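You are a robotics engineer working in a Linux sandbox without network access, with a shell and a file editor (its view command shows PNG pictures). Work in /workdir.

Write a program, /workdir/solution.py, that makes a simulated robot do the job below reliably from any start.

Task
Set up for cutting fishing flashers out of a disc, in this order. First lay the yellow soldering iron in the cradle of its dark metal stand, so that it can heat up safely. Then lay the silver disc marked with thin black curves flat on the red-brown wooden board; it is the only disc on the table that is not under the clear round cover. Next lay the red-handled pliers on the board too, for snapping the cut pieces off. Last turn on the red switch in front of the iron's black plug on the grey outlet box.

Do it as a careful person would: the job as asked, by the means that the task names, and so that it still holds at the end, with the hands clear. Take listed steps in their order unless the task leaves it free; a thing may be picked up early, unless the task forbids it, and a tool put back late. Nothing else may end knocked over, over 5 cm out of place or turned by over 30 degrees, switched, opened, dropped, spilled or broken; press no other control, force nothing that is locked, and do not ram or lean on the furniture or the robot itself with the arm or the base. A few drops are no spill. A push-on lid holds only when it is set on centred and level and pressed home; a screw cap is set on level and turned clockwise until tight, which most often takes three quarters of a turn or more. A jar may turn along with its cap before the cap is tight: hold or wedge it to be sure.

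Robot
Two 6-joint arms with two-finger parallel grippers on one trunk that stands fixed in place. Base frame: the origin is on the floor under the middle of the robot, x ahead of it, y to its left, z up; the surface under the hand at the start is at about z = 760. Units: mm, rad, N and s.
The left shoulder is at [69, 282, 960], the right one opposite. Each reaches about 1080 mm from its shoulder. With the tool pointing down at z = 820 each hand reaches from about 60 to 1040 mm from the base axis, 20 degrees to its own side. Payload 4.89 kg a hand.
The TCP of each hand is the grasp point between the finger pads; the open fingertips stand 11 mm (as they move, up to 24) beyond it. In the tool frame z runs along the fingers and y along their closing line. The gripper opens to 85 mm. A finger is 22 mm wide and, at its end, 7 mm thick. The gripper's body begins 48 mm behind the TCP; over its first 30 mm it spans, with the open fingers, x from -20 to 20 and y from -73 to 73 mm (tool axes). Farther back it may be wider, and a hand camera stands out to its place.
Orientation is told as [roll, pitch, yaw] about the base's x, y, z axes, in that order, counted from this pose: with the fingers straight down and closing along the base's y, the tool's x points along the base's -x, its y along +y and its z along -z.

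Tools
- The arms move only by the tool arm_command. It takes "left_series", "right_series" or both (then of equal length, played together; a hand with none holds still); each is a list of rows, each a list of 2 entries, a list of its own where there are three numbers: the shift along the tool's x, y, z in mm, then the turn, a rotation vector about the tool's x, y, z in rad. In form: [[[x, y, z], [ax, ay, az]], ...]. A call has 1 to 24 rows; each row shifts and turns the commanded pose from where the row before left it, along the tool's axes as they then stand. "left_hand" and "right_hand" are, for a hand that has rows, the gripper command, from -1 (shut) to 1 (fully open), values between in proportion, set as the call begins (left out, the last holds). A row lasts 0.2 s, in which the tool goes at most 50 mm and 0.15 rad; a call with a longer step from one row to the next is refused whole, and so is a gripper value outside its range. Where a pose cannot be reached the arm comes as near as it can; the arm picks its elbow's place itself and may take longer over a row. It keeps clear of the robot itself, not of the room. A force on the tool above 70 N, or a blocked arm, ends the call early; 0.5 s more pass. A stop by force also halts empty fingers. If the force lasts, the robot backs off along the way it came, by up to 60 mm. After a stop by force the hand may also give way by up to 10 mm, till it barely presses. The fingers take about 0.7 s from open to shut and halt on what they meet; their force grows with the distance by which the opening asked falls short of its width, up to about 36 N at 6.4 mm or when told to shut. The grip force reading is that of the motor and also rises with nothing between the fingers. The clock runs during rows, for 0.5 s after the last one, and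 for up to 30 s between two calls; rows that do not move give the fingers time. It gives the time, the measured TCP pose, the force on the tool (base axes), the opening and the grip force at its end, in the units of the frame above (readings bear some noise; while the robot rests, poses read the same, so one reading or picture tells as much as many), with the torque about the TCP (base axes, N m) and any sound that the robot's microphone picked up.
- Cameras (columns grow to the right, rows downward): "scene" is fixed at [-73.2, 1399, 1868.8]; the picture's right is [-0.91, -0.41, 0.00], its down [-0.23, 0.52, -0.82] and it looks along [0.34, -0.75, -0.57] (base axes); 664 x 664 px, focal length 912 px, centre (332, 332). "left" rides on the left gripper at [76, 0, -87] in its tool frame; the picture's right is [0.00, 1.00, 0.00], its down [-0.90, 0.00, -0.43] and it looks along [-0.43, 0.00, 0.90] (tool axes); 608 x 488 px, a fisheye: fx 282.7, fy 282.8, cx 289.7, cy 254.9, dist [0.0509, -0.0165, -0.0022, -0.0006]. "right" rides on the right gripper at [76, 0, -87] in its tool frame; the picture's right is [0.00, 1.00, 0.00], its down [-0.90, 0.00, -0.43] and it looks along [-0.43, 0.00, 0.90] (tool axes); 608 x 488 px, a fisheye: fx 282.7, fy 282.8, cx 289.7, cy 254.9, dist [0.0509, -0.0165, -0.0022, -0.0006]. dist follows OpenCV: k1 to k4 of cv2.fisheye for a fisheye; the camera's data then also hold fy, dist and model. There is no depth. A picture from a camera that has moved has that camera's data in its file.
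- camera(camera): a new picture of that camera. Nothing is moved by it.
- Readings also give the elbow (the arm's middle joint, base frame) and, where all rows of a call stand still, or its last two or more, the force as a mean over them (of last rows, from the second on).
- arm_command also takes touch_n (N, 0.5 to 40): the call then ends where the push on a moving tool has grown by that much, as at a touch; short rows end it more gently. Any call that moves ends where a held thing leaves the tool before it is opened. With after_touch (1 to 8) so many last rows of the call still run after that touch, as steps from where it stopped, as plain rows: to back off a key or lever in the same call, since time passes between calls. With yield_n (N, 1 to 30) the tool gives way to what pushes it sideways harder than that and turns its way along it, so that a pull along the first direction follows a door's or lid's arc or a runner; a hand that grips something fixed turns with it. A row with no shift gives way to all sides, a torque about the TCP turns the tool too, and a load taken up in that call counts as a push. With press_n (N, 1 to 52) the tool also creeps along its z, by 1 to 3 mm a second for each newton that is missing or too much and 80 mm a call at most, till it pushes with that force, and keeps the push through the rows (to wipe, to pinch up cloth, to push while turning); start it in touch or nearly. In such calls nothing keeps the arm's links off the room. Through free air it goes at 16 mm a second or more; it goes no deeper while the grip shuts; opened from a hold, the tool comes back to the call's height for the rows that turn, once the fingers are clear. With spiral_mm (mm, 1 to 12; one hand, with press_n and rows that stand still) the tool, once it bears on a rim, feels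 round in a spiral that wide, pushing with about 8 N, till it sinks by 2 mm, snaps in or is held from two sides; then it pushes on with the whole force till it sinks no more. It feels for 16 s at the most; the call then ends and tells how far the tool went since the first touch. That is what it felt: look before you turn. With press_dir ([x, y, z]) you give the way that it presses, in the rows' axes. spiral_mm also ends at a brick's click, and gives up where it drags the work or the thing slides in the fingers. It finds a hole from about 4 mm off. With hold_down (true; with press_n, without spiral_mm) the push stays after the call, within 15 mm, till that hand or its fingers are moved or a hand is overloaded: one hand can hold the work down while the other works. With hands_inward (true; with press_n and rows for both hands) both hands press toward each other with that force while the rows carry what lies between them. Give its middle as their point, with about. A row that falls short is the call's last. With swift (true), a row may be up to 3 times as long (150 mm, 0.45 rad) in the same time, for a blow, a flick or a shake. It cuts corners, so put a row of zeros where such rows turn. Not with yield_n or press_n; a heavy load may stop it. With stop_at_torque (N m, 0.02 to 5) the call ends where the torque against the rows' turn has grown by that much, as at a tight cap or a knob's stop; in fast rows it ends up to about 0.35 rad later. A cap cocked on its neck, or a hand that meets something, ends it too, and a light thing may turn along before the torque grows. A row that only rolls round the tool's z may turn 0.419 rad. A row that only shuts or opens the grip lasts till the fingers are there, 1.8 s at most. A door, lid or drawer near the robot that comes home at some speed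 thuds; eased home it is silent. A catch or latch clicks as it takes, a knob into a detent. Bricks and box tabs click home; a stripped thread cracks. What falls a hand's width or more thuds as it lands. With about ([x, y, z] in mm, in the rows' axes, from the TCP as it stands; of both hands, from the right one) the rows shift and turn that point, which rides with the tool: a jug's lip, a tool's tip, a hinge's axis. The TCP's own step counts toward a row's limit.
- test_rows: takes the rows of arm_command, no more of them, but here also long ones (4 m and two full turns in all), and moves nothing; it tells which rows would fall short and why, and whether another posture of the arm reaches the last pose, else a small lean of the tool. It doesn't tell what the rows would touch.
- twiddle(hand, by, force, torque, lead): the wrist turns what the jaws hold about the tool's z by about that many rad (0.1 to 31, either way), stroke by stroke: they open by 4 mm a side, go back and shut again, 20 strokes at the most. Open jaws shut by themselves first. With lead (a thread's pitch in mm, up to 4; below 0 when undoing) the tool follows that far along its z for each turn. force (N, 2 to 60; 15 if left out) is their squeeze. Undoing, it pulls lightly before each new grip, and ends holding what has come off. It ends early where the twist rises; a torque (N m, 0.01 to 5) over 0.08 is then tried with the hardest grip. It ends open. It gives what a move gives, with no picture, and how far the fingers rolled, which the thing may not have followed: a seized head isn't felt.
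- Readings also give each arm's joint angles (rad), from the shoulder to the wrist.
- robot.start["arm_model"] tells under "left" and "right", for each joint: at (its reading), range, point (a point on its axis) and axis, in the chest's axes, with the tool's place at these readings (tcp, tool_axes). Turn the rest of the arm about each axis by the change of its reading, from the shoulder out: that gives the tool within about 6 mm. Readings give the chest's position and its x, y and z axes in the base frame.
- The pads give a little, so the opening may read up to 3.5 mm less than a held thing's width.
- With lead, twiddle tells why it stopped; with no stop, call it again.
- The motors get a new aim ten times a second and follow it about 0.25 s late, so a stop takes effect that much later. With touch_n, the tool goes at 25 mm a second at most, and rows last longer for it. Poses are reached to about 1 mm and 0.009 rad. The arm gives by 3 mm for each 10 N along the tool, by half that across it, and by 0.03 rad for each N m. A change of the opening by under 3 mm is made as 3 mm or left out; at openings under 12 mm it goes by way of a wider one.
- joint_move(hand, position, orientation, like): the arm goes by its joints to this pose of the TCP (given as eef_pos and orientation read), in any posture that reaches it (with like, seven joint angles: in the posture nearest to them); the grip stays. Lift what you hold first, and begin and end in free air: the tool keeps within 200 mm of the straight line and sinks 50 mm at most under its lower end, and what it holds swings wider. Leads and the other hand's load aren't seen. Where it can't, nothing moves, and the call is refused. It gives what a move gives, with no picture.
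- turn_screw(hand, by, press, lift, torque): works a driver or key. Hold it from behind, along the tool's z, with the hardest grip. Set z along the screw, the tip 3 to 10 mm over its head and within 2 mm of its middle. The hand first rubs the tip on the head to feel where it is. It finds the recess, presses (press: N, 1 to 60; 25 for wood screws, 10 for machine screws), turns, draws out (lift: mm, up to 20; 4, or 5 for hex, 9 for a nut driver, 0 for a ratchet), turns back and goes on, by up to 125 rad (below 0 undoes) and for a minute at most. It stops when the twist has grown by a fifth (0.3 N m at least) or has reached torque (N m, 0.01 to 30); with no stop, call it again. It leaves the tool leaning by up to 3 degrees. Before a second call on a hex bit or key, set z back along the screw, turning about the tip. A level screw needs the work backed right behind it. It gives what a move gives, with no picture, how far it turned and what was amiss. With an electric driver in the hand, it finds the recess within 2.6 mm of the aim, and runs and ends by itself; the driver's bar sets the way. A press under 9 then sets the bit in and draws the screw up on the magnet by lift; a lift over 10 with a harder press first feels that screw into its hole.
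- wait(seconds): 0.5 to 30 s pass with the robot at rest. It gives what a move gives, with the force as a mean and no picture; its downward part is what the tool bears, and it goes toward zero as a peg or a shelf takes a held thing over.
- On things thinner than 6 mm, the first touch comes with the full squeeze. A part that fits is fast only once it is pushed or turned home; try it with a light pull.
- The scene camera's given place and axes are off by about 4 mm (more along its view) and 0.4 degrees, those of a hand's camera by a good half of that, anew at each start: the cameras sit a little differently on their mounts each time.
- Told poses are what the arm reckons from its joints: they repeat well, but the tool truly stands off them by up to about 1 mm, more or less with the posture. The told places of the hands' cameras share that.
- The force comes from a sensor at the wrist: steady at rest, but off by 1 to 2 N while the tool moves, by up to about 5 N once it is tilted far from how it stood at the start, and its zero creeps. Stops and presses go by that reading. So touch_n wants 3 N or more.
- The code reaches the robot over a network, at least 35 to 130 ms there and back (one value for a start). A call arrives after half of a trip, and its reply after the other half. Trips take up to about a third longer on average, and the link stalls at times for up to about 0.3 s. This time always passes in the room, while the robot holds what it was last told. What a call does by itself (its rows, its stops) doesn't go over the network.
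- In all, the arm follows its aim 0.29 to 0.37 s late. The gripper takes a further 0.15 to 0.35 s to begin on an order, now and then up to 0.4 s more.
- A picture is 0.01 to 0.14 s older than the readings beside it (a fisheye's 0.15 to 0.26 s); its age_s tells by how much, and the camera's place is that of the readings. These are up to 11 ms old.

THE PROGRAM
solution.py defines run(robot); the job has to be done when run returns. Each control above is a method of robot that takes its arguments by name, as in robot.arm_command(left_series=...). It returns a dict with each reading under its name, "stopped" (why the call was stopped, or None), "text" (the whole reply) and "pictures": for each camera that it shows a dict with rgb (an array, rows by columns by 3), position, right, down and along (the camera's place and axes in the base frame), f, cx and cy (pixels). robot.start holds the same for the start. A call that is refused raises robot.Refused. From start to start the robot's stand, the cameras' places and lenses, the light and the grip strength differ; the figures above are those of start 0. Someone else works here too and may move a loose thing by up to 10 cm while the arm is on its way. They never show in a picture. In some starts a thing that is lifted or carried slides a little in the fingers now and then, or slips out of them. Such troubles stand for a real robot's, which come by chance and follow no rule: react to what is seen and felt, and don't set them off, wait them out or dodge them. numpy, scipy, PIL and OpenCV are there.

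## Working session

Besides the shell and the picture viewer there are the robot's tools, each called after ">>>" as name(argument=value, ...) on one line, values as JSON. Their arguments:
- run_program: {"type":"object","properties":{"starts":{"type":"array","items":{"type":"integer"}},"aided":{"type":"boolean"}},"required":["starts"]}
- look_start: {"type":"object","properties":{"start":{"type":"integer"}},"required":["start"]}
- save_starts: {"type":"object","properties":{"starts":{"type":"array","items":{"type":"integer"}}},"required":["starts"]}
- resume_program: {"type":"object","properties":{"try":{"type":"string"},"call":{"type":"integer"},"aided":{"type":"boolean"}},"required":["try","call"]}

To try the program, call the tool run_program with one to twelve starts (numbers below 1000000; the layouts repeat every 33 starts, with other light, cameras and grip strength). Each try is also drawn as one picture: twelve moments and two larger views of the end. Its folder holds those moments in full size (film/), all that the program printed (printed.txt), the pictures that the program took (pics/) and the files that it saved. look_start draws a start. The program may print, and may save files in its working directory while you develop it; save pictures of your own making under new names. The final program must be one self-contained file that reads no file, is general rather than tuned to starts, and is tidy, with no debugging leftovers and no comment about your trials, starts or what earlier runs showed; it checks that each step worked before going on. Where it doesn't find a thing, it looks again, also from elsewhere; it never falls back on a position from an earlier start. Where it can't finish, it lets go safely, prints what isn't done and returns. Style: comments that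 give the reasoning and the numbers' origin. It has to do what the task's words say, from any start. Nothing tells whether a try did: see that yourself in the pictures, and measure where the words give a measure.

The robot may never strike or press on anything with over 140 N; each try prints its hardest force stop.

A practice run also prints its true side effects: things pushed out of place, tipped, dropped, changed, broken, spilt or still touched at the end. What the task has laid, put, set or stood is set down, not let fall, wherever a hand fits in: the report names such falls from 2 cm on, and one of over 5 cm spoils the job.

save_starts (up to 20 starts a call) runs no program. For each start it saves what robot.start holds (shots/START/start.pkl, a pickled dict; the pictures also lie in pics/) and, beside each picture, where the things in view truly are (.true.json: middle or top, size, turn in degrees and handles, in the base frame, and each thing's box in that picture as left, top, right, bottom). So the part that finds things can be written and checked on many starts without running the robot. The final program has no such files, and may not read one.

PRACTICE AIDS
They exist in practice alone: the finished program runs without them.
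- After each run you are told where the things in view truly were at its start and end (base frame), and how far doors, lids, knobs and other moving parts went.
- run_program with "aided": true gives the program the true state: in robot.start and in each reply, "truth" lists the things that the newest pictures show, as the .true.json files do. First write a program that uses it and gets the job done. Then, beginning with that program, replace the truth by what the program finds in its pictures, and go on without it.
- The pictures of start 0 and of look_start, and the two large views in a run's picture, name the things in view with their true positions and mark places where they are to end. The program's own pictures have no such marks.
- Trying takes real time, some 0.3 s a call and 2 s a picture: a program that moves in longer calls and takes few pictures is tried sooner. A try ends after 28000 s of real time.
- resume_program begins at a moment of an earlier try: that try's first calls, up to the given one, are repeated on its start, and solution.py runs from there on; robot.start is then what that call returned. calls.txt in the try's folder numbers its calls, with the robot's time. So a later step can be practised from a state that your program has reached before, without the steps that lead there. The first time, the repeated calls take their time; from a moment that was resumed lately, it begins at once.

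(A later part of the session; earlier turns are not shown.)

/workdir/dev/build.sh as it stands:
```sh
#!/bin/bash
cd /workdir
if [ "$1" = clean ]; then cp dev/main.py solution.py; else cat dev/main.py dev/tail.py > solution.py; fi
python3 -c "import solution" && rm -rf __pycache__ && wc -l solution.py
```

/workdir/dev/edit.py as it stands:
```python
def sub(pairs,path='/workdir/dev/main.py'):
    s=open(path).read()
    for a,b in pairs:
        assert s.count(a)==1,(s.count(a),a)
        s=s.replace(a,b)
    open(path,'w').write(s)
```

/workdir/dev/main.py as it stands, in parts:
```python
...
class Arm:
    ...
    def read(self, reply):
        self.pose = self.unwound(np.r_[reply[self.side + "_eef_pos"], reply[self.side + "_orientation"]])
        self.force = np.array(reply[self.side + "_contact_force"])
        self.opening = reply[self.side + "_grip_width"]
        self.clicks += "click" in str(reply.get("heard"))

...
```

>>> run_program(starts=[97,98,99,100,101,102,103,104,105,106,107,108])

```text
start 97: the program ran to its end; ended at 216 s after 113 calls; force stops 0; side effects: none; picture: runs/031_start97/film.png
truly, at the start (base frame, mm): soldering iron middle [712.0, 153.0, 782.0], turned -90.0 degrees; iron stand cradle top [500.0, 40.0, 784.0], turned -90.0 degrees; marked disc middle [410.0, 320.0, 847.0], turned -90.0 degrees; teak board middle [700.0, 385.0, 766.0], turned -90.0 degrees; pliers middle [623.0, -343.0, 768.0], turned -72.0 degrees; first outlet switch middle [751.0, -197.0, 802.0], turned to -14.0 degrees (shut -14.0, open 14.0); second outlet switch middle [751.0, -300.0, 802.0], turned to -14.0 degrees (shut -14.0, open 14.0); soldering iron plug middle [825.0, -197.0, 827.0], turned -90.0 degrees; brass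 wool middle [605.0, -165.0, 785.0], turned -70.0 degrees; fume fan plug middle [825.0, -300.0, 827.0], turned -90.0 degrees; bead jar lid middle [410.0, 320.0, 839.0], turned -90.0 degrees; tip cleaner pot middle [605.0, -165.0, 779.0], turned -70.0 degrees; third outlet switch middle [751.0, -403.0, 802.0], turned to -14.0 degrees (shut -14.0, open 14.0); bead jar middle [410.0, 320.0, 801.0], turned -90.0 degrees; soldering iron cord middle [893.0, -62.0, 784.0]; iron stand middle [500.0, 50.0, 787.0], turned -90.0 degrees
truly, at the end (base frame, mm): soldering iron middle [500.0, 32.0, 801.0], turned -90.0 degrees; iron stand cradle top [500.0, 40.0, 784.0], turned -90.0 degrees; marked disc middle [666.0, 457.0, 773.0], turned -75.0 degrees; teak board middle [700.0, 385.0, 766.0], turned -90.0 degrees; pliers middle [646.0, 293.0, 780.0], turned -135.0 degrees; first outlet switch middle [753.0, -197.0, 802.0], turned to 14.0 degrees (shut -14.0, open 14.0); bead jar lid middle [410.0, 320.0, 839.0], turned -90.0 degrees; bead jar middle [410.0, 320.0, 801.0], turned -90.0 degrees; steel dish middle [615.0, 700.0, 771.0], turned -87.0 degrees; pierced flasher leaf middle [616.0, 700.0, 765.0], turned -85.0 degrees; third outlet switch middle [751.0, -403.0, 802.0], turned to -14.0 degrees (shut -14.0, open 14.0)
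truly, parts that move: first outlet switch turns from -14 (shut) to 14 (open) degrees: -14 at the start, -14 to 14 on the way, 14 at the end; second outlet switch turns from -14 (shut) to 14 (open) degrees: -14 at the start, -14 to -14 on the way, -14 at the end; third outlet switch turns from -14 (shut) to 14 (open) degrees: -14 at the start, -14 to -14 on the way, -14 at the end; fume fan switch turns from -14 (shut) to 14 (open) degrees: -14 at the start, -14 to -14 on the way, -14 at the end
All done.

start 98: the program ran to its end; ended at 218 s after 114 calls; force stops 0; side effects: none; picture: runs/031_start98/film.png
truly, at the start (base frame, mm): soldering iron middle [762.0, 103.0, 782.0], turned -90.0 degrees; iron stand cradle top [550.0, -10.0, 784.0], turned -90.0 degrees; marked disc middle [460.0, 270.0, 847.0], turned -90.0 degrees; teak board middle [750.0, 335.0, 766.0], turned -90.0 degrees; pliers middle [673.0, -393.0, 768.0], turned -72.0 degrees; first outlet switch middle [801.0, -247.0, 802.0], turned to -14.0 degrees (shut -14.0, open 14.0); bead jar lid middle [460.0, 270.0, 839.0], turned -90.0 degrees; bead jar middle [460.0, 270.0, 801.0], turned -90.0 degrees; brass wool middle [655.0, -215.0, 785.0], turned -70.0 degrees; tip cleaner pot middle [655.0, -215.0, 779.0], turned -70.0 degrees; iron stand middle [550.0, 0.0, 787.0], turned -90.0 degrees; second outlet switch middle [801.0, -350.0, 802.0], turned to -14.0 degrees (shut -14.0, open 14.0); soldering iron plug middle [875.0, -247.0, 827.0], turned -90.0 degrees; fume fan plug middle [875.0, -350.0, 827.0], turned -90.0 degrees
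truly, at the end (base frame, mm): soldering iron middle [550.0, -19.0, 801.0], turned -90.0 degrees; iron stand cradle top [550.0, -10.0, 784.0], turned -90.0 degrees; marked disc middle [714.0, 401.0, 773.0], turned -75.0 degrees; teak board middle [750.0, 335.0, 766.0], turned -90.0 degrees; pliers middle [698.0, 246.0, 780.0], turned -135.0 degrees; first outlet switch middle [803.0, -247.0, 802.0], turned to 14.0 degrees (shut -14.0, open 14.0); bead jar lid middle [460.0, 270.0, 839.0], turned -90.0 degrees; bead jar middle [460.0, 270.0, 801.0], turned -90.0 degrees; steel dish middle [665.0, 650.0, 771.0], turned -87.0 degrees; pierced flasher leaf middle [666.0, 650.0, 765.0], turned -85.0 degrees; brass wool middle [655.0, -215.0, 785.0], turned -70.0 degrees; tip cleaner pot middle [655.0, -215.0, 779.0], turned -70.0 degrees
truly, parts that move: first outlet switch turns from -14 (shut) to 14 (open) degrees: -14 at the start, -14 to 14 on the way, 14 at the end; second outlet switch turns from -14 (shut) to 14 (open) degrees: -14 at the start, -14 to -14 on the way, -14 at the end; fume fan switch turns from -14 (shut) to 14 (open) degrees: -14 at the start, -14 to -14 on the way, -14 at the end; right tackle box latch turns from 0 (shut) to 80 (open) degrees: -0 at the start, -0 to -0 on the way, -0 at the end; third outlet switch turns from -14 (shut) to 14 (open) degrees: -14 at the start, -14 to -14 on the way, -14 at the end
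All done.

start 99: the program ran to its end; ended at 238 s after 128 calls; force stops 0; side effects: none; picture: runs/031_start99/film.png
truly, at the start (base frame, mm): soldering iron middle [712.0, 103.0, 782.0], turned -90.0 degrees; iron stand cradle top [500.0, -10.0, 784.0], turned -90.0 degrees; marked disc middle [410.0, 270.0, 847.0], turned -90.0 degrees; teak board middle [700.0, 335.0, 766.0], turned -90.0 degrees; pliers middle [623.0, -393.0, 768.0], turned -72.0 degrees; first outlet switch middle [751.0, -247.0, 802.0], turned to -14.0 degrees (shut -14.0, open 14.0); bead jar lid middle [410.0, 270.0, 839.0], turned -90.0 degrees; bead jar middle [410.0, 270.0, 801.0], turned -90.0 degrees; brass wool middle [605.0, -215.0, 785.0], turned -70.0 degrees; soldering iron plug middle [825.0, -247.0, 827.0], turned -90.0 degrees; tip cleaner pot middle [605.0, -215.0, 779.0], turned -70.0 degrees; second outlet switch middle [751.0, -350.0, 802.0], turned to -14.0 degrees (shut -14.0, open 14.0); fume fan plug middle [825.0, -350.0, 827.0], turned -90.0 degrees; third outlet switch middle [751.0, -453.0, 802.0], turned to -14.0 degrees (shut -14.0, open 14.0); dusty carbon filter middle [919.0, 310.0, 854.0], turned -90.0 degrees; fume fan switch middle [960.0, 270.0, 916.0], turned to -14.0 degrees (shut -14.0, open 14.0)
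truly, at the end (base frame, mm): soldering iron middle [500.0, -15.0, 801.0], turned -90.0 degrees; iron stand cradle top [500.0, -10.0, 784.0], turned -90.0 degrees; marked disc middle [667.0, 407.0, 773.0], turned -75.0 degrees; teak board middle [700.0, 335.0, 766.0], turned -90.0 degrees; pliers middle [639.0, 233.0, 780.0], turned -132.0 degrees; bead jar middle [410.0, 270.0, 801.0], turned -90.0 degrees; steel dish middle [615.0, 650.0, 771.0], turned -87.0 degrees; pierced flasher leaf middle [616.0, 650.0, 765.0], turned -85.0 degrees; third outlet switch middle [751.0, -453.0, 802.0], turned to -14.0 degrees (shut -14.0, open 14.0); brass wool middle [605.0, -215.0, 785.0], turned -70.0 degrees; tip cleaner pot middle [605.0, -215.0, 779.0], turned -70.0 degrees; second outlet switch middle [751.0, -350.0, 802.0], turned to -14.0 degrees (shut -14.0, open 14.0)
truly, parts that move: first outlet switch turns from -14 (shut) to 14 (open) degrees: -14 at the start, -14 to 14 on the way, 14 at the end; second outlet switch turns from -14 (shut) to 14 (open) degrees: -14 at the start, -14 to -14 on the way, -14 at the end; third outlet switch turns from -14 (shut) to 14 (open) degrees: -14 at the start, -14 to -14 on the way, -14 at the end; fume fan switch turns from -14 (shut) to 14 (open) degrees: -14 at the start, -14 to -14 on the way, -14 at the end
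All done.

start 100: the program ran to its end; ended at 271 s after 150 calls; force stops 0; side effects: none; picture: runs/031_start100/film.png
truly, at the start (base frame, mm): soldering iron middle [662.0, 103.0, 782.0], turned -90.0 degrees; iron stand cradle top [450.0, -10.0, 784.0], turned -90.0 degrees; marked disc middle [360.0, 270.0, 847.0], turned -90.0 degrees; teak board middle [650.0, 335.0, 766.0], turned -90.0 degrees; pliers middle [573.0, -393.0, 768.0], turned -72.0 degrees; first outlet switch middle [701.0, -247.0, 802.0], turned to -14.0 degrees (shut -14.0, open 14.0); fume fan switch middle [910.0, 270.0, 916.0], turned to -14.0 degrees (shut -14.0, open 14.0); dusty carbon filter middle [869.0, 310.0, 854.0], turned -90.0 degrees; brass wool middle [555.0, -215.0, 785.0], turned -70.0 degrees; tip cleaner pot middle [555.0, -215.0, 779.0], turned -70.0 degrees; fume fan middle [898.0, 310.0, 835.0], turned -90.0 degrees; bead jar lid middle [360.0, 270.0, 839.0], turned -90.0 degrees; soldering iron plug middle [775.0, -247.0, 827.0], turned -90.0 degrees; iron stand middle [450.0, 0.0, 787.0], turned -90.0 degrees; bead jar middle [360.0, 270.0, 801.0], turned -90.0 degrees; second outlet switch middle [701.0, -350.0, 802.0], turned to -14.0 degrees (shut -14.0, open 14.0)
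truly, at the end (base frame, mm): soldering iron middle [450.0, -12.0, 801.0], turned -90.0 degrees; iron stand cradle top [450.0, -10.0, 784.0], turned -90.0 degrees; marked disc middle [618.0, 407.0, 773.0], turned -75.0 degrees; teak board middle [650.0, 335.0, 766.0], turned -90.0 degrees; pliers middle [602.0, 247.0, 780.0], turned -134.0 degrees; first outlet switch middle [703.0, -247.0, 802.0], turned to 14.0 degrees (shut -14.0, open 14.0); bead jar lid middle [360.0, 270.0, 839.0], turned -90.0 degrees; bead jar middle [360.0, 270.0, 801.0], turned -90.0 degrees; steel dish middle [565.0, 650.0, 771.0], turned -87.0 degrees; pierced flasher leaf middle [566.0, 650.0, 765.0], turned -85.0 degrees; third outlet switch middle [701.0, -453.0, 802.0], turned to -14.0 degrees (shut -14.0, open 14.0); second outlet switch middle [701.0, -350.0, 802.0], turned to -14.0 degrees (shut -14.0, open 14.0); brass wool middle [555.0, -215.0, 785.0], turned -70.0 degrees; tip cleaner pot middle [555.0, -215.0, 779.0], turned -70.0 degrees; spindle cover middle [715.0, 635.0, 788.0], turned -90.0 degrees; spare disc middle [715.0, 635.0, 771.0], turned -16.0 degrees
truly, parts that move: first outlet switch turns from -14 (shut) to 14 (open) degrees: -14 at the start, -14 to 14 on the way, 14 at the end; fume fan switch turns from -14 (shut) to 14 (open) degrees: -14 at the start, -14 to -14 on the way, -14 at the end; second outlet switch turns from -14 (shut) to 14 (open) degrees: -14 at the start, -14 to -14 on the way, -14 at the end; third outlet switch turns from -14 (shut) to 14 (open) degrees: -14 at the start, -14 to -14 on the way, -14 at the end; right tackle box latch turns from 0 (shut) to 80 (open) degrees: -0 at the start, -0 to -0 on the way, -0 at the end
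All done.

start 101: the program ran to its end; ended at 217 s after 116 calls; force stops 0; side effects: none; picture: runs/031_start101/film.png
truly, at the start (base frame, mm): soldering iron middle [762.0, 3.0, 782.0], turned -90.0 degrees; iron stand cradle top [550.0, -110.0, 784.0], turned -90.0 degrees; marked disc middle [460.0, 170.0, 847.0], turned -90.0 degrees; teak board middle [750.0, 235.0, 766.0], turned -90.0 degrees; pliers middle [673.0, -493.0, 768.0], turned -72.0 degrees; first outlet switch middle [801.0, -347.0, 802.0], turned to -14.0 degrees (shut -14.0, open 14.0); bead jar lid middle [460.0, 170.0, 839.0], turned -90.0 degrees; bead jar middle [460.0, 170.0, 801.0], turned -90.0 degrees; second outlet switch middle [801.0, -450.0, 802.0], turned to -14.0 degrees (shut -14.0, open 14.0); brass wool middle [655.0, -315.0, 785.0], turned -70.0 degrees; third outlet switch middle [801.0, -553.0, 802.0], turned to -14.0 degrees (shut -14.0, open 14.0); fume fan plug middle [875.0, -450.0, 827.0], turned -90.0 degrees; tip cleaner pot middle [655.0, -315.0, 779.0], turned -70.0 degrees; soldering iron plug middle [875.0, -347.0, 827.0], turned -90.0 degrees; iron stand middle [550.0, -100.0, 787.0], turned -90.0 degrees
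truly, at the end (base frame, mm): soldering iron middle [550.0, -113.0, 801.0], turned -90.0 degrees; iron stand cradle top [550.0, -110.0, 784.0], turned -90.0 degrees; marked disc middle [719.0, 309.0, 773.0], turned -75.0 degrees; teak board middle [750.0, 235.0, 766.0], turned -90.0 degrees; pliers middle [690.0, 148.0, 780.0], turned -136.0 degrees; first outlet switch middle [803.0, -347.0, 802.0], turned to 14.0 degrees (shut -14.0, open 14.0); bead jar lid middle [460.0, 170.0, 839.0], turned -90.0 degrees; steel dish middle [665.0, 550.0, 771.0], turned -87.0 degrees; pierced flasher leaf middle [666.0, 550.0, 765.0], turned -85.0 degrees; brass wool middle [656.0, -316.0, 785.0], turned -71.0 degrees; tip cleaner pot middle [655.0, -315.0, 779.0], turned -70.0 degrees; bead jar middle [460.0, 170.0, 801.0], turned -90.0 degrees; rough flasher leaf middle [665.0, 684.0, 761.0], turned -70.0 degrees
truly, parts that move: first outlet switch turns from -14 (shut) to 14 (open) degrees: -14 at the start, -14 to 14 on the way, 14 at the end; second outlet switch turns from -14 (shut) to 14 (open) degrees: -14 at the start, -14 to -14 on the way, -14 at the end; third outlet switch turns from -14 (shut) to 14 (open) degrees: -14 at the start, -14 to -14 on the way, -14 at the end; fume fan switch turns from -14 (shut) to 14 (open) degrees: -14 at the start, -14 to -14 on the way, -14 at the end
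All done.

start 102: the program ran to its end; ended at 228 s after 113 calls; force stops 0; side effects: none; picture: runs/031_start102/film.png
truly, at the start (base frame, mm): soldering iron middle [812.0, 53.0, 782.0], turned -90.0 degrees; iron stand cradle top [600.0, -60.0, 784.0], turned -90.0 degrees; marked disc middle [510.0, 220.0, 847.0], turned -90.0 degrees; teak board middle [800.0, 285.0, 766.0], turned -90.0 degrees; pliers middle [723.0, -443.0, 768.0], turned -72.0 degrees; first outlet switch middle [851.0, -297.0, 802.0], turned to -14.0 degrees (shut -14.0, open 14.0); bead jar lid middle [510.0, 220.0, 839.0], turned -90.0 degrees; bead jar middle [510.0, 220.0, 801.0], turned -90.0 degrees; brass wool middle [705.0, -265.0, 785.0], turned -70.0 degrees; iron stand middle [600.0, -50.0, 787.0], turned -90.0 degrees; tip cleaner pot middle [705.0, -265.0, 779.0], turned -70.0 degrees
truly, at the end (base frame, mm): soldering iron middle [600.0, -64.0, 801.0], turned -90.0 degrees; iron stand cradle top [600.0, -60.0, 784.0], turned -90.0 degrees; marked disc middle [768.0, 357.0, 773.0], turned -75.0 degrees; teak board middle [800.0, 285.0, 766.0], turned -90.0 degrees; pliers middle [750.0, 192.0, 780.0], turned -134.0 degrees; first outlet switch middle [853.0, -297.0, 802.0], turned to 14.0 degrees (shut -14.0, open 14.0); bead jar lid middle [510.0, 220.0, 839.0], turned -90.0 degrees; bead jar middle [510.0, 220.0, 801.0], turned -90.0 degrees; spoilt leaf middle [503.0, 750.0, 765.0], turned -82.0 degrees; red scrap tray middle [520.0, 750.0, 771.0], turned -90.0 degrees; spoilt leaf middle [539.0, 750.0, 765.0], turned 103.0 degrees; steel dish middle [715.0, 600.0, 771.0], turned -87.0 degrees; pierced flasher leaf middle [716.0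, 600.0, 765.0], turned -85.0 degrees; brass wool middle [706.0, -265.0, 785.0], turned -71.0 degrees
truly, parts that move: first outlet switch turns from -14 (shut) to 14 (open) degrees: -14 at the start, -14 to 14 on the way, 14 at the end; fume fan switch turns from -14 (shut) to 14 (open) degrees: -14 at the start, -14 to -14 on the way, -14 at the end; second outlet switch turns from -14 (shut) to 14 (open) degrees: -14 at the start, -14 to -14 on the way, -14 at the end; right tackle box latch turns from 0 (shut) to 80 (open) degrees: -0 at the start, -0 to -0 on the way, -0 at the end; third outlet switch turns from -14 (shut) to 14 (open) degrees: -14 at the start, -14 to -14 on the way, -14 at the end
All done.

start 103: the program ran to its end; ended at 227 s after 116 calls; force stops 0; side effects: none; picture: runs/031_start103/film.png
truly, at the start (base frame, mm): soldering iron middle [762.0, 53.0, 782.0], turned -90.0 degrees; iron stand cradle top [550.0, -60.0, 784.0], turned -90.0 degrees; marked disc middle [460.0, 220.0, 847.0], turned -90.0 degrees; teak board middle [750.0, 285.0, 766.0], turned -90.0 degrees; pliers middle [673.0, -443.0, 768.0], turned -72.0 degrees; first outlet switch middle [801.0, -297.0, 802.0], turned to -14.0 degrees (shut -14.0, open 14.0); bead jar lid middle [460.0, 220.0, 839.0], turned -90.0 degrees; brass wool middle [655.0, -265.0, 785.0], turned -70.0 degrees; tip cleaner pot middle [655.0, -265.0, 779.0], turned -70.0 degrees; bead jar middle [460.0, 220.0, 801.0], turned -90.0 degrees; iron stand middle [550.0, -50.0, 787.0], turned -90.0 degrees; second outlet switch middle [801.0, -400.0, 802.0], turned to -14.0 degrees (shut -14.0, open 14.0); dusty carbon filter middle [969.0, 260.0, 854.0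], turned -90.0 degrees; fume fan switch middle [1010.0, 220.0, 916.0], turned to -14.0 degrees (shut -14.0, open 14.0); soldering iron plug middle [875.0, -297.0, 827.0], turned -90.0 degrees; fume fan middle [998.0, 260.0, 835.0], turned -90.0 degrees
truly, at the end (base frame, mm): soldering iron middle [550.0, -65.0, 801.0], turned -90.0 degrees; iron stand cradle top [550.0, -60.0, 784.0], turned -90.0 degrees; marked disc middle [718.0, 357.0, 773.0], turned -75.0 degrees; teak board middle [750.0, 285.0, 766.0], turned -90.0 degrees; pliers middle [698.0, 193.0, 780.0], turned -135.0 degrees; first outlet switch middle [803.0, -297.0, 802.0], turned to 14.0 degrees (shut -14.0, open 14.0); bead jar lid middle [460.0, 220.0, 839.0], turned -90.0 degrees; bead jar middle [460.0, 220.0, 801.0], turned -90.0 degrees; steel dish middle [665.0, 600.0, 771.0], turned -87.0 degrees; pierced flasher leaf middle [666.0, 600.0, 765.0], turned -85.0 degrees; brass wool middle [655.0, -265.0, 785.0], turned -70.0 degrees; tip cleaner pot middle [655.0, -265.0, 779.0], turned -70.0 degrees
truly, parts that move: first outlet switch turns from -14 (shut) to 14 (open) degrees: -14 at the start, -14 to 14 on the way, 14 at the end; second outlet switch turns from -14 (shut) to 14 (open) degrees: -14 at the start, -14 to -14 on the way, -14 at the end; fume fan switch turns from -14 (shut) to 14 (open) degrees: -14 at the start, -14 to -14 on the way, -14 at the end; right tackle box latch turns from 0 (shut) to 80 (open) degrees: -0 at the start, -0 to -0 on the way, -0 at the end; third outlet switch turns from -14 (shut) to 14 (open) degrees: -14 at the start, -14 to -14 on the way, -14 at the end
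All done.

start 104: the program ran to its end; ended at 314 s after 147 calls; force stops 0; side effects: none; picture: runs/031_start104/film.png
truly, at the start (base frame, mm): soldering iron middle [712.0, 203.0, 782.0], turned -90.0 degrees; iron stand cradle top [500.0, 90.0, 784.0], turned -90.0 degrees; marked disc middle [410.0, 370.0, 847.0], turned -90.0 degrees; teak board middle [700.0, 435.0, 766.0], turned -90.0 degrees; pliers middle [623.0, -293.0, 768.0], turned -72.0 degrees; first outlet switch middle [751.0, -147.0, 802.0], turned to -14.0 degrees (shut -14.0, open 14.0); bead jar lid middle [410.0, 370.0, 839.0], turned -90.0 degrees; bead jar middle [410.0, 370.0, 801.0], turned -90.0 degrees; brass wool middle [605.0, -115.0, 785.0], turned -70.0 degrees; tip cleaner pot middle [605.0, -115.0, 779.0], turned -70.0 degrees; iron stand middle [500.0, 100.0, 787.0], turned -90.0 degrees; soldering iron plug middle [825.0, -147.0, 827.0], turned -90.0 degrees; second outlet switch middle [751.0, -250.0, 802.0], turned to -14.0 degrees (shut -14.0, open 14.0); fume fan plug middle [825.0, -250.0, 827.0], turned -90.0 degrees; third outlet switch middle [751.0, -353.0, 802.0], turned to -14.0 degrees (shut -14.0, open 14.0); soldering iron cord middle [893.0, -12.0, 784.0]
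truly, at the end (base frame, mm): soldering iron middle [500.0, 83.0, 801.0], turned -90.0 degrees; iron stand cradle top [500.0, 90.0, 784.0], turned -90.0 degrees; marked disc middle [666.0, 508.0, 773.0], turned -75.0 degrees; teak board middle [700.0, 435.0, 766.0], turned -90.0 degrees; pliers middle [649.0, 342.0, 780.0], turned -135.0 degrees; first outlet switch middle [753.0, -147.0, 802.0], turned to 14.0 degrees (shut -14.0, open 14.0); bead jar lid middle [410.0, 370.0, 839.0], turned -90.0 degrees; bead jar middle [410.0, 370.0, 801.0], turned -90.0 degrees; rinse bowl middle [676.0, -770.0, 901.0], turned -90.0 degrees; third outlet switch middle [751.0, -353.0, 802.0], turned to -14.0 degrees (shut -14.0, open 14.0); steel dish middle [615.0, 750.0, 771.0], turned -87.0 degrees; pierced flasher leaf middle [616.0, 750.0, 765.0], turned -85.0 degrees
truly, parts that move: first outlet switch turns from -14 (shut) to 14 (open) degrees: -14 at the start, -14 to 14 on the way, 14 at the end; second outlet switch turns from -14 (shut) to 14 (open) degrees: -14 at the start, -14 to -14 on the way, -14 at the end; third outlet switch turns from -14 (shut) to 14 (open) degrees: -14 at the start, -14 to -14 on the way, -14 at the end; fume fan switch turns from -14 (shut) to 14 (open) degrees: -14 at the start, -14 to -14 on the way, -14 at the end; right tackle box latch turns from 0 (shut) to 80 (open) degrees: -0 at the start, -0 to -0 on the way, -0 at the end; glass cleaner bottle trigger turns from 0 (shut) to 20 (open) degrees: -0 at the start, -0 to -0 on the way, -0 at the end
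Setback while trying to lay the pliers on the board: it slipped out of the fingers.
All done.

start 105: the program ran to its end; ended at 230 s after 115 calls; force stops 0; side effects: none; picture: runs/031_start105/film.png
truly, at the start (base frame, mm): soldering iron middle [712.0, 53.0, 782.0], turned -90.0 degrees; iron stand cradle top [500.0, -60.0, 784.0], turned -90.0 degrees; marked disc middle [410.0, 220.0, 847.0], turned -90.0 degrees; teak board middle [700.0, 285.0, 766.0], turned -90.0 degrees; pliers middle [623.0, -443.0, 768.0], turned -72.0 degrees; first outlet switch middle [751.0, -297.0, 802.0], turned to -14.0 degrees (shut -14.0, open 14.0); soldering iron plug middle [825.0, -297.0, 827.0], turned -90.0 degrees; second outlet switch middle [751.0, -400.0, 802.0], turned to -14.0 degrees (shut -14.0, open 14.0); fume fan plug middle [825.0, -400.0, 827.0], turned -90.0 degrees; bead jar lid middle [410.0, 220.0, 839.0], turned -90.0 degrees; brass wool middle [605.0, -265.0, 785.0], turned -70.0 degrees; tip cleaner pot middle [605.0, -265.0, 779.0], turned -70.0 degrees; third outlet switch middle [751.0, -503.0, 802.0], turned to -14.0 degrees (shut -14.0, open 14.0); soldering iron cord middle [893.0, -162.0, 784.0]; iron stand middle [500.0, -50.0, 787.0], turned -90.0 degrees; fume fan cord middle [995.0, -203.0, 789.0]
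truly, at the end (base frame, mm): soldering iron middle [501.0, -63.0, 802.0], turned -89.0 degrees; iron stand cradle top [500.0, -60.0, 784.0], turned -90.0 degrees; marked disc middle [669.0, 357.0, 773.0], turned -75.0 degrees; teak board middle [700.0, 285.0, 766.0], turned -90.0 degrees; pliers middle [651.0, 197.0, 780.0], turned -135.0 degrees; first outlet switch middle [753.0, -297.0, 802.0], turned to 14.0 degrees (shut -14.0, open 14.0); bead jar lid middle [410.0, 220.0, 839.0], turned -90.0 degrees; bead jar middle [410.0, 220.0, 801.0], turned -90.0 degrees; steel dish middle [615.0, 600.0, 771.0], turned -87.0 degrees; pierced flasher leaf middle [616.0, 600.0, 765.0], turned -85.0 degrees; brass wool middle [606.0, -265.0, 785.0], turned -71.0 degrees; tip cleaner pot middle [605.0, -265.0, 779.0], turned -70.0 degrees; third outlet switch middle [751.0, -503.0, 802.0], turned to -14.0 degrees (shut -14.0, open 14.0); second outlet switch middle [751.0, -400.0, 802.0], turned to -14.0 degrees (shut -14.0, open 14.0); rough flasher leaf middle [615.0, 734.0, 761.0], turned -70.0 degrees; spindle cover middle [765.0, 585.0, 788.0], turned -90.0 degrees
truly, parts that move: first outlet switch turns from -14 (shut) to 14 (open) degrees: -14 at the start, -14 to 14 on the way, 14 at the end; second outlet switch turns from -14 (shut) to 14 (open) degrees: -14 at the start, -14 to -14 on the way, -14 at the end; third outlet switch turns from -14 (shut) to 14 (open) degrees: -14 at the start, -14 to -14 on the way, -14 at the end; fume fan switch turns from -14 (shut) to 14 (open) degrees: -14 at the start, -14 to -14 on the way, -14 at the end
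All done.

start 106: the program ran to its end; ended at 218 s after 113 calls; force stops 0; side effects: none; picture: runs/031_start106/film.png
truly, at the start (base frame, mm): soldering iron middle [762.0, 153.0, 782.0], turned -90.0 degrees; iron stand cradle top [550.0, 40.0, 784.0], turned -90.0 degrees; marked disc middle [460.0, 320.0, 847.0], turned -90.0 degrees; teak board middle [750.0, 385.0, 766.0], turned -90.0 degrees; pliers middle [673.0, -343.0, 768.0], turned -72.0 degrees; first outlet switch middle [801.0, -197.0, 802.0], turned to -14.0 degrees (shut -14.0, open 14.0); bead jar lid middle [460.0, 320.0, 839.0], turned -90.0 degrees; bead jar middle [460.0, 320.0, 801.0], turned -90.0 degrees; brass wool middle [655.0, -165.0, 785.0], turned -70.0 degrees; tip cleaner pot middle [655.0, -165.0, 779.0], turned -70.0 degrees; second outlet switch middle [801.0, -300.0, 802.0], turned to -14.0 degrees (shut -14.0, open 14.0); soldering iron plug middle [875.0, -197.0, 827.0], turned -90.0 degrees; iron stand middle [550.0, 50.0, 787.0], turned -90.0 degrees; fume fan plug middle [875.0, -300.0, 827.0], turned -90.0 degrees; third outlet switch middle [801.0, -403.0, 802.0], turned to -14.0 degrees (shut -14.0, open 14.0); dusty carbon filter middle [969.0, 360.0, 854.0], turned -90.0 degrees
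truly, at the end (base frame, mm): soldering iron middle [550.0, 33.0, 801.0], turned -90.0 degrees; iron stand cradle top [550.0, 40.0, 784.0], turned -90.0 degrees; marked disc middle [717.0, 459.0, 773.0], turned -75.0 degrees; teak board middle [750.0, 385.0, 766.0], turned -90.0 degrees; pliers middle [696.0, 293.0, 780.0], turned -134.0 degrees; bead jar lid middle [460.0, 320.0, 839.0], turned -90.0 degrees; bead jar middle [460.0, 320.0, 801.0], turned -90.0 degrees; steel dish middle [665.0, 700.0, 771.0], turned -87.0 degrees; pierced flasher leaf middle [666.0, 700.0, 765.0], turned -85.0 degrees
truly, parts that move: first outlet switch turns from -14 (shut) to 14 (open) degrees: -14 at the start, -14 to 14 on the way, 14 at the end; second outlet switch turns from -14 (shut) to 14 (open) degrees: -14 at the start, -14 to -14 on the way, -14 at the end; third outlet switch turns from -14 (shut) to 14 (open) degrees: -14 at the start, -14 to -14 on the way, -14 at the end; fume fan switch turns from -14 (shut) to 14 (open) degrees: -14 at the start, -14 to -14 on the way, -14 at the end; right tackle box latch turns from 0 (shut) to 80 (open) degrees: -0 at the start, -0 to -0 on the way, -0 at the end
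All done.

start 107: the program ran to its end; ended at 223 s after 117 calls; force stops 0; side effects: none; picture: runs/031_start107/film.png
truly, at the start (base frame, mm): soldering iron middle [712.0, 153.0, 782.0], turned -90.0 degrees; iron stand cradle top [500.0, 40.0, 784.0], turned -90.0 degrees; marked disc middle [410.0, 320.0, 847.0], turned -90.0 degrees; teak board middle [700.0, 385.0, 766.0], turned -90.0 degrees; pliers middle [623.0, -343.0, 768.0], turned -72.0 degrees; first outlet switch middle [751.0, -197.0, 802.0], turned to -14.0 degrees (shut -14.0, open 14.0); bead jar lid middle [410.0, 320.0, 839.0], turned -90.0 degrees; brass wool middle [605.0, -165.0, 785.0], turned -70.0 degrees; tip cleaner pot middle [605.0, -165.0, 779.0], turned -70.0 degrees; bead jar middle [410.0, 320.0, 801.0], turned -90.0 degrees; iron stand middle [500.0, 50.0, 787.0], turned -90.0 degrees; second outlet switch middle [751.0, -300.0, 802.0], turned to -14.0 degrees (shut -14.0, open 14.0); soldering iron plug middle [825.0, -197.0, 827.0], turned -90.0 degrees; fume fan plug middle [825.0, -300.0, 827.0], turned -90.0 degrees; third outlet switch middle [751.0, -403.0, 802.0], turned to -14.0 degrees (shut -14.0, open 14.0); soldering iron cord middle [893.0, -62.0, 784.0]
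truly, at the end (base frame, mm): soldering iron middle [500.0, 37.0, 801.0], turned -90.0 degrees; iron stand cradle top [500.0, 40.0, 784.0], turned -90.0 degrees; marked disc middle [667.0, 456.0, 773.0], turned -75.0 degrees; teak board middle [700.0, 385.0, 766.0], turned -90.0 degrees; pliers middle [646.0, 295.0, 780.0], turned -134.0 degrees; first outlet switch middle [753.0, -197.0, 802.0], turned to 14.0 degrees (shut -14.0, open 14.0); bead jar lid middle [410.0, 320.0, 839.0], turned -90.0 degrees; bead jar middle [410.0, 320.0, 801.0], turned -90.0 degrees; steel dish middle [615.0, 700.0, 771.0], turned -87.0 degrees; pierced flasher leaf middle [616.0, 700.0, 765.0], turned -85.0 degrees; third outlet switch middle [751.0, -403.0, 802.0], turned to -14.0 degrees (shut -14.0, open 14.0)
truly, parts that move: first outlet switch turns from -14 (shut) to 14 (open) degrees: -14 at the start, -14 to 14 on the way, 14 at the end; second outlet switch turns from -14 (shut) to 14 (open) degrees: -14 at the start, -14 to -14 on the way, -14 at the end; third outlet switch turns from -14 (shut) to 14 (open) degrees: -14 at the start, -14 to -14 on the way, -14 at the end; fume fan switch turns from -14 (shut) to 14 (open) degrees: -14 at the start, -14 to -14 on the way, -14 at the end
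All done.

start 108: the program ran to its end; ended at 354 s after 165 calls; force stops 0; side effects: none; picture: runs/031_start108/film.png
truly, at the start (base frame, mm): soldering iron middle [762.0, 103.0, 782.0], turned -90.0 degrees; iron stand cradle top [550.0, -10.0, 784.0], turned -90.0 degrees; marked disc middle [460.0, 270.0, 847.0], turned -90.0 degrees; teak board middle [750.0, 335.0, 766.0], turned -90.0 degrees; pliers middle [673.0, -393.0, 768.0], turned -72.0 degrees; first outlet switch middle [801.0, -247.0, 802.0], turned to -14.0 degrees (shut -14.0, open 14.0); brass wool middle [655.0, -215.0, 785.0], turned -70.0 degrees; bead jar lid middle [460.0, 270.0, 839.0], turned -90.0 degrees; tip cleaner pot middle [655.0, -215.0, 779.0], turned -70.0 degrees; iron stand middle [550.0, 0.0, 787.0], turned -90.0 degrees; bead jar middle [460.0, 270.0, 801.0], turned -90.0 degrees; second outlet switch middle [801.0, -350.0, 802.0], turned to -14.0 degrees (shut -14.0, open 14.0); soldering iron plug middle [875.0, -247.0, 827.0], turned -90.0 degrees; fume fan switch middle [1010.0, 270.0, 916.0], turned to -14.0 degrees (shut -14.0, open 14.0); dusty carbon filter middle [969.0, 310.0, 854.0], turned -90.0 degrees; fume fan plug middle [875.0, -350.0, 827.0], turned -90.0 degrees
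truly, at the end (base frame, mm): soldering iron middle [551.0, -12.0, 802.0], turned -89.0 degrees; iron stand cradle top [550.0, -10.0, 784.0], turned -90.0 degrees; marked disc middle [718.0, 409.0, 773.0], turned -74.0 degrees; teak board middle [750.0, 335.0, 766.0], turned -90.0 degrees; pliers middle [700.0, 246.0, 780.0], turned -135.0 degrees; bead jar lid middle [460.0, 270.0, 839.0], turned -90.0 degrees; bead jar middle [460.0, 270.0, 801.0], turned -90.0 degrees; steel dish middle [665.0, 650.0, 771.0], turned -87.0 degrees; pierced flasher leaf middle [666.0, 650.0, 765.0], turned -85.0 degrees; brass wool middle [655.0, -215.0, 785.0], turned -70.0 degrees; tip cleaner pot middle [655.0, -215.0, 779.0], turned -70.0 degrees
truly, parts that move: first outlet switch turns from -14 (shut) to 14 (open) degrees: -14 at the start, -14 to 14 on the way, 14 at the end; second outlet switch turns from -14 (shut) to 14 (open) degrees: -14 at the start, -14 to -14 on the way, -14 at the end; fume fan switch turns from -14 (shut) to 14 (open) degrees: -14 at the start, -14 to -14 on the way, -14 at the end; right tackle box latch turns from 0 (shut) to 80 (open) degrees: -0 at the start, -0 to -0 on the way, -0 at the end; third outlet switch turns from -14 (shut) to 14 (open) degrees: -14 at the start, -14 to -14 on the way, -14 at the end
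Setback while trying to lay the iron in its stand: it slipped out of the fingers.
Setback while trying to lay the pliers on the board: it slipped out of the fingers.
All done.
```

```bash
cd /workdir; python3 dev/margins.py 031 2>&1 | tail -30; for d in runs/031*; do grep -h "match wooden" $d/log.txt | awk '{printf "%s ", $NF}'; echo -n "| "; done; echo; grep -h "at the board" runs/031*/log.txt | awk '{print $NF}' | sort | head -3
```

```text
lid along,aside,s 110 mean [-1.1  0.2  8.7] sd [5.6 1.2 0.3] min [-22.3  -2.1   7.8] max [9.4 4.2 9.2]
stand dx dy d s 24 mean [-6.4  1.7  9.7  9.1] sd [5.9 6.4 5.3 1.7] min [-25.2  -9.7   4.3   3.7] max [ 2.7 12.7 25.9 10. ]
collar 24 mean 8.875 sd 0.1785357107135717 min 8.6 max 9.200000000000001
in stand dx dy dyaw s_stand s_iron 24 mean [ -0.2 -14.2  -0.    8.9   9.1] sd [0.3 2.3 0.5 0.2 0.1] min [ -0.6 -18.2  -0.8   8.6   8.9] max [  0.6 -10.7   0.9   9.3   9.3]
0.53 0.60 | 0.50 0.54 | 0.53 0.69 | 0.60 0.70 | 0.51 0.69 | 0.52 0.60 | 0.54 0.64 | 0.52 0.67 | 0.55 0.72 | 0.58 0.72 | 0.64 0.70 | 0.52 0.62 | 
s=1.00
s=1.00
s=1.00
```

View /workdir/runs/031_start108/film.png

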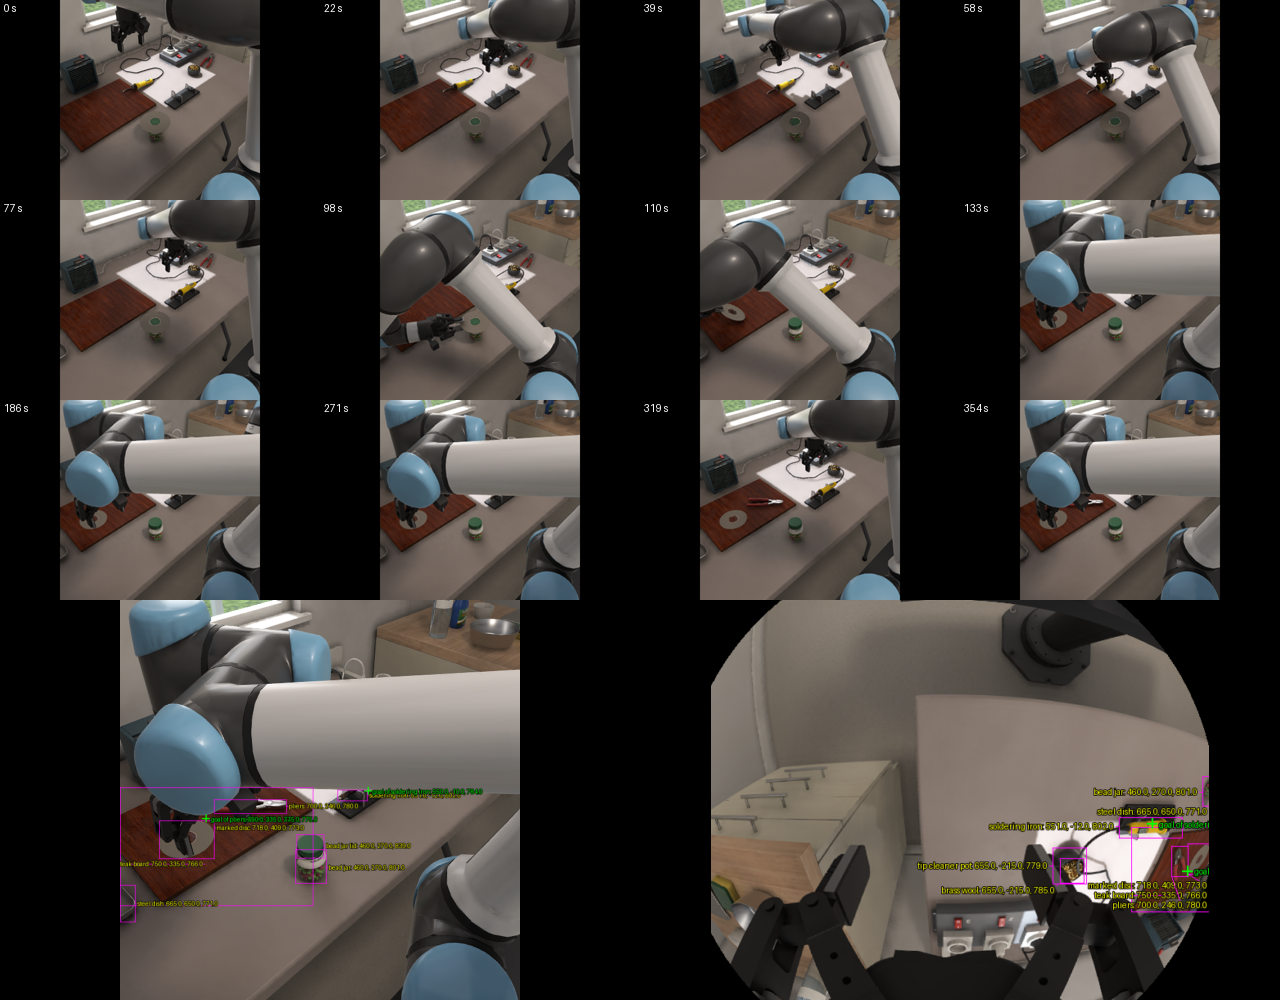

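```bash
cd /workdir && python3 - <<'E'
import glob,re,numpy as np
np.set_printoptions(suppress=True,precision=2,linewidth=200)
D=[];S=[];LA=[]
for f in sorted(glob.glob('runs/03[1]_*/log.txt')+glob.glob('runs/02[3568]_*/log.txt')):
    L=open(f).read().split('\n')
    for i,l in enumerate(L):
        if 'refine iron stand' in l and 'PICTURE' in L[i-1] and 'refine iron stand' in L[i+1]:
            rows=[[np.array(x,float) for x in re.findall(r'\[(-?[\d.]+) (-?[\d.]+) (-?[\d.]+)',x)]+[float(x.split('s=')[1])] for x in L[i:i+4]]
            c=np.mean([r[0] for r in rows],0); b=max(rows,key=lambda r:r[2])
            D.append(np.linalg.norm(b[1]-c)); S.append(b[2])
print(np.sort(D)[-8:],np.sort(S)[:5],len(D))
E
```

```text
[4.81 5.49 5.71 5.79 6.28 6.45 6.94 9.02] [0.89 0.91 0.92 0.93 0.94] 34
```

```bash
cd /workdir && python3 - <<'E'
import sys; sys.path.insert(0,'dev')
from edit import sub
sub([("""            # 19 mm behind the stand's middle the front V bears the shaft, about 10 mm clear of the nut.
            middle = stand[:3] - 19 *""","""            # 21 mm behind the stand's middle the front V bears the shaft, 15 mm clear of the nut.
            middle = stand[:3] - 21 *"""),
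("""        \"\"\"From just above it a third of the board's outline shows, which scores 0.5 in its place.\"\"\"""",
"""        \"\"\"Makes sure that the board is still there before something is set down on it.\"\"\"
        # From just above it a third of its outline shows, which scores 0.5 in the right place."""),
])
E
dev/build.sh clean; cp dev/main.py dev/main_v6.py; awk 'length>120' solution.py; grep -n -i "trial\|start [0-9]\|run [0-9]\|debug\|open(" solution.py; sed -n 720,935p solution.py
```

```text
938 solution.py
273:        trial = place.copy()
274:        trial[free] += change * scale
275:        return -match(picture, thing, trial, gap).mean()
        jar = approach(60, step=20)
        disc[2] += 0.7 * (jar[2] + 1 - disc[2])
        # At a gap of 2 mm the pads cover 22 mm of the disc and stop 11 mm short of the lid. A disc
        # that lies off the jar's middle leaves less room, and is gripped less deep.
        approach(np.clip(seen_from(jar, disc)[0] - 2, 2, 14), step=5, touch=5)
        if not arm.take(0.5, 4):  # it is 1.2 mm thick; empty fingers read 0
            arm.grip(36)
            raise Setback("the fingers missed the disc")
        arm.move(shifted(arm.pose, 17 * UP), step=8)
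        return disc

    def board_spot(self, side, inset):
        """The point `inset` in from both edges at the board's near left (1) or right (-1) corner."""
        board = self.last_seen[BOARD.name]
        local = np.sign(seen_from(board, board[:2] + [-1, side])) * (BOARD_HALF - inset)
        return board[:3] + turned(np.r_[local, 0], board[3])

    def confirm_board(self, arm):
        """Makes sure that the board is still there before something is set down on it."""
        # From just above it a third of its outline shows, which scores 0.5 in the right place.
        if match(arm.look(), BOARD, self.last_seen[BOARD.name], 20)[0] < 0.3:
            raise Setback("the board has been moved")

    def lay_disc(self):
        arm = self.use(self.left)
        self.locate(arm, BOARD)
        spot = self.board_spot(1, 120)
        slipped = self.find_laid_disc()
        if slipped is not None:
            self.slide_disc(slipped, spot)
            return
        disc = self.pinch_disc()
        far_rim = (0, 0, np.linalg.norm(disc[:2] - arm.pose[:2]) + DISC_RADIUS)  # tool frame
        finger_corner = (0, 21, 23)  # the lowest edge of the lower finger when it is 26 mm open
        way = unit(spot - disc[:3])
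        yaw = -np.pi / 12
        forward = heading(yaw - np.pi / 2)

        def sloped(point, degrees, tool_point):
            return pose_for(point, (np.radians(degrees - 90), 0, yaw), tool_point)

        # Level until it is clear of the jar (radius 31), then low over the board, since a disc is
        # easily scratched by a fall. From 25 degrees on, the gripper's body stays above the far rim.
        landing = spot + DISC_RADIUS * forward
        self.last_seen[LAID_DISC.name] = np.r_[spot - 80 * way, 0, 0]  # where to look if it slips out
        arm.move(shifted(arm.pose, 100 * way), step=25)
        arm.move(sloped(landing - 100 * way + 10 * UP, 25, far_rim), step=25)
        arm.move(sloped(landing + 10 * UP, 25, far_rim), step=20)
        # Like a spatula: the far rim goes down first. At 36 degrees the gripper's body clears the
        # board even with the lower fingertip just above it.
        arm.move(sloped(landing + 10 * UP, 36, far_rim), step=20)
        self.confirm_board(arm)
        arm.move(sloped(landing + 2 * UP, 36, far_rim), step=2, touch=4)
        # The near rim now rests on the lower finger, which lowers it and slides out from under it.
        arm.release(26)
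        self.last_seen[LAID_DISC.name][:3] = spot
        arm.move(sloped(spot - 42 * forward + 3 * UP, 36, finger_corner), step=6)
        arm.move(sloped(spot - 52 * forward + 3 * UP, 50, finger_corner), step=15)
        arm.move(shifted(arm.pose, -30 * forward), step=6)
        arm.rise(CLEAR)

    def slide_disc(self, disc, spot):
        """Draws a disc that overhangs the board onto it with a fingertip; it is too thin to grip there."""
        arm = self.left
        way = unit(spot - disc[:3])
        # Pulled ahead of its middle it follows without swinging out. The fingertip, 22 mm wide,
        # has to stay inside the rim, and the board has to bear its leading edge.
        points = [np.r_[disc[:2], BOARD_TOP + 1] + ahead * way for ahead in (20, 30, 40)]
        fingertip = next((point for point in points if self.on_board(point + 11 * way, 8)), None)
        if fingertip is None:
            raise Setback("the disc lies beside the board")
        on_disc = pose_for(fingertip, (0, 0, np.arctan2(way[1], way[0])), (0, 0, 24))
        arm.travel(shifted(on_disc, 25 * UP), 0)
        touched = arm.move(shifted(on_disc, -6 * UP), step=2, touch=3)
        if not touched or refine(arm.look(), LAID_DISC, disc)[1] < LAID_DISC.enough:
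            raise Setback("the disc is not under the fingertip")
        # A fingertip creeps on the smooth disc, so a stroke is kept short; another can follow.
        arm.move(shifted(arm.pose, min(np.linalg.norm(spot - disc[:3]), 100) * way), step=8, press=6)
        arm.rise(CLEAR, step=25)

    def find_laid_disc(self):
        """The disc's place on or at the board, or None; until it has been carried there, without looking."""
        if LAID_DISC.name not in self.last_seen:
            return None
        expected = self.last_seen[LAID_DISC.name]
        disc = follow(self.use(self.left).look_at(expected), LAID_DISC, expected)
        if disc is None or disc[2] > BOARD_TOP + 40:  # any higher, it is back on its jar
            return None
        self.last_seen[LAID_DISC.name] = disc
        return disc

    def disc_on_board(self):
        disc = self.find_laid_disc()
        return disc is not None and self.on_board(disc, DISC_RADIUS) and abs(disc[2] - BOARD_TOP) < 15

    # ---- the pliers

    def lay_pliers(self):
        self.locate(self.use(self.left), BOARD)
        on_left = PLIERS.name in self.last_seen and self.last_seen[PLIERS.name][1] > 0
        arm = self.use(self.left if on_left else self.right)
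        lean = 0.3  # pointed outward over the board, this adds the 70 mm of reach that are needed there

        def poses(point, yaws, above):
            return [pose_for(point, (0, -lean, yaw), (0, 0, above / np.cos(lean))) for yaw in yaws]

        def grips(place):
            # Across both handles (53 mm), 10 mm behind the middle, where they balance. Wide open,
            # they fit between the fingers only 30 mm nearer the hinge; that grip shuts them, proves
            # too narrow and is taken anew. At 16 mm above their axis the TCP leaves 2.5 mm between
            # the leaning fingertips and the table.
            point = place[:3] + (30 * np.clip((place[4] - 0.05) / 0.18, 0, 1) - 10) * heading(place[3])
            found = [Grip(poses(point, (place[3] + np.pi, place[3]), 16), 80, (47, 60))]
            # Where a finger has no room beside them, by one handle (12 mm), with the other finger
            # between the two. Fingers this close together reach 5 mm farther down.
            hinge = place[:3] + PLIERS_HINGE * heading(place[3])
            for behind, side in product((25, 50), (1, -1)):
                yaw = place[3] - side * place[4]
                point = hinge + turned(np.array([-PLIERS_HINGE - behind, 19.5 * side, 0]), yaw)
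                found.append(Grip(poses(point, (yaw, yaw + np.pi), 21), 27, (7, 18)))
            return found

        place = self.pick(arm, PLIERS, grips)
        in_hand = tool_axes(arm.pose[3:]).T @ (place[:3] - arm.pose[:3])
        # Along the corner's diagonal and 105 mm in from both edges, the pliers (173 by 53) stay
        # 25 mm inside the board.
        spot = self.board_spot(-1, 105)
        diagonal = self.board_spot(-1, 106) - spot
        goal = pose_for(spot + 8 * UP, (0, -lean, np.arctan2(diagonal[1], diagonal[0])), in_hand)

        # A steel tool is not carried over the cord, the pot or the switches. It goes lengthwise
        # along the bare strip between the stand and the table's front edge, and turns off short of the jar.
        carry = TABLE + 115  # high enough to pass 30 mm over the stand all the same
        arm.rise(carry, step=20)
        stand = self.last_seen[STAND.name][:2]
        x, y = arm.pose[:2] - stand
        if y < (80 if x < 0 else -200):  # otherwise they are past the stand, or behind it and past the pot
            for corner in stand + [(-105, y + 40), (-105, 120)]:
                arm.move(np.r_[corner, carry, 0, -lean, np.pi / 2], step=30)
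        arm.move(np.r_[goal[:2], carry, goal[3:]], step=30)
        self.confirm_board(arm)
        arm.move(shifted(goal, 35 * UP), step=15)
        self.last_seen[PLIERS.name] = np.r_[goal[:2], BOARD_TOP + 8, goal[5], 0]
        arm.set_down(goal, push=5)
        self.laid.add(PLIERS.name)
        arm.rise(CLEAR, step=25)

    def pliers_on_board(self):
        if PLIERS.name not in self.laid:
            return False
        expected = self.last_seen[PLIERS.name]
        picture = self.use(self.left).look_at(expected)
        pliers, score = search(picture, PLIERS._replace(heights=[BOARD_TOP + 8]), expected)
        if score < PLIERS.enough:
            return False
        self.last_seen[PLIERS.name] = pliers
        tip = 87 * heading(pliers[3])
        outline = pliers[:3] + np.vstack([tip, *(laid_out(edge, pliers) for edge in PLIERS.edges)])
        disc = self.last_seen[LAID_DISC.name]
        return all(self.on_board(point) and np.linalg.norm(seen_from(disc, point)) > DISC_RADIUS for point in outline)

    # ---- the switch

    def switch_on(self):
        arm = self.use(self.right)
        rocker, _ = self.locate(arm, SWITCH)
        # The raised end, marked I, is the one toward the plug. Leaning keeps the hand off the plug
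        # and makes one edge of the shut fingertips (11 mm aside, 24 mm out) the lowest part.
        spot = rocker[:3] + 9.5 * heading(rocker[3])
        on_rocker = pose_for(spot, (0, -0.35, rocker[3]), (11, 0, 24))
        arm.travel(shifted(on_rocker, 20 * UP), 0)
        clicks = arm.clicks
        arm.move(shifted(on_rocker, -8 * UP), step=1.5, touch=3)
        first, rest = arm.pose[2], arm.force[2]
        while arm.clicks == clicks and arm.force[2] - rest < 48 and arm.pose[2] > first - 8:
            arm.move(shifted(arm.pose, -2 * UP))  # 7 N more each time; a switch takes 40 N at most
        arm.move(shifted(arm.pose, 25 * UP), step=10)
        arm.move(shifted(on_rocker, -10 * UP), step=1.5, touch=3)
        second = arm.pose[2]
        self.switched = arm.clicks > clicks or first - second > 2.5
        arm.rise(CLEAR, step=25)


# holds: tells whether the step's result is there; until it has been done, without looking.
Step = namedtuple("Step", "name do holds")


def ensure(bench, step):
    """Does a step until it holds, a few times at most, and tells whether it does."""
    for attempts_left in range(ATTEMPTS, -1, -1):
        try:
            if step.holds():
                return True
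            if attempts_left:
                step.do()
        except Setback as setback:
            print(f"Setback while trying to {step.name}: {setback}.")
            bench.left.recover()
            bench.right.recover()
    return False


def run(robot):
    bench = Bench(robot)
    laying = [Step("lay the iron in its stand", bench.lay_iron, bench.iron_in_stand),
              Step("lay the disc on the board", bench.lay_disc, bench.disc_on_board),
              Step("lay the pliers on the board", bench.lay_pliers, bench.pliers_on_board)]
    switching = Step("turn on the iron's switch", bench.switch_on, lambda: bench.switched)
    done = {step.name: False for step in (*laying, switching)}
    # The power goes on only after the earlier steps have been looked over once more.
    for step in (*laying, *laying[:2], switching):
        done[step.name] = ensure(bench, step)
        if not done[step.name]:
            break
    for arm in (bench.left, bench.right):
        with suppress(Setback):
```

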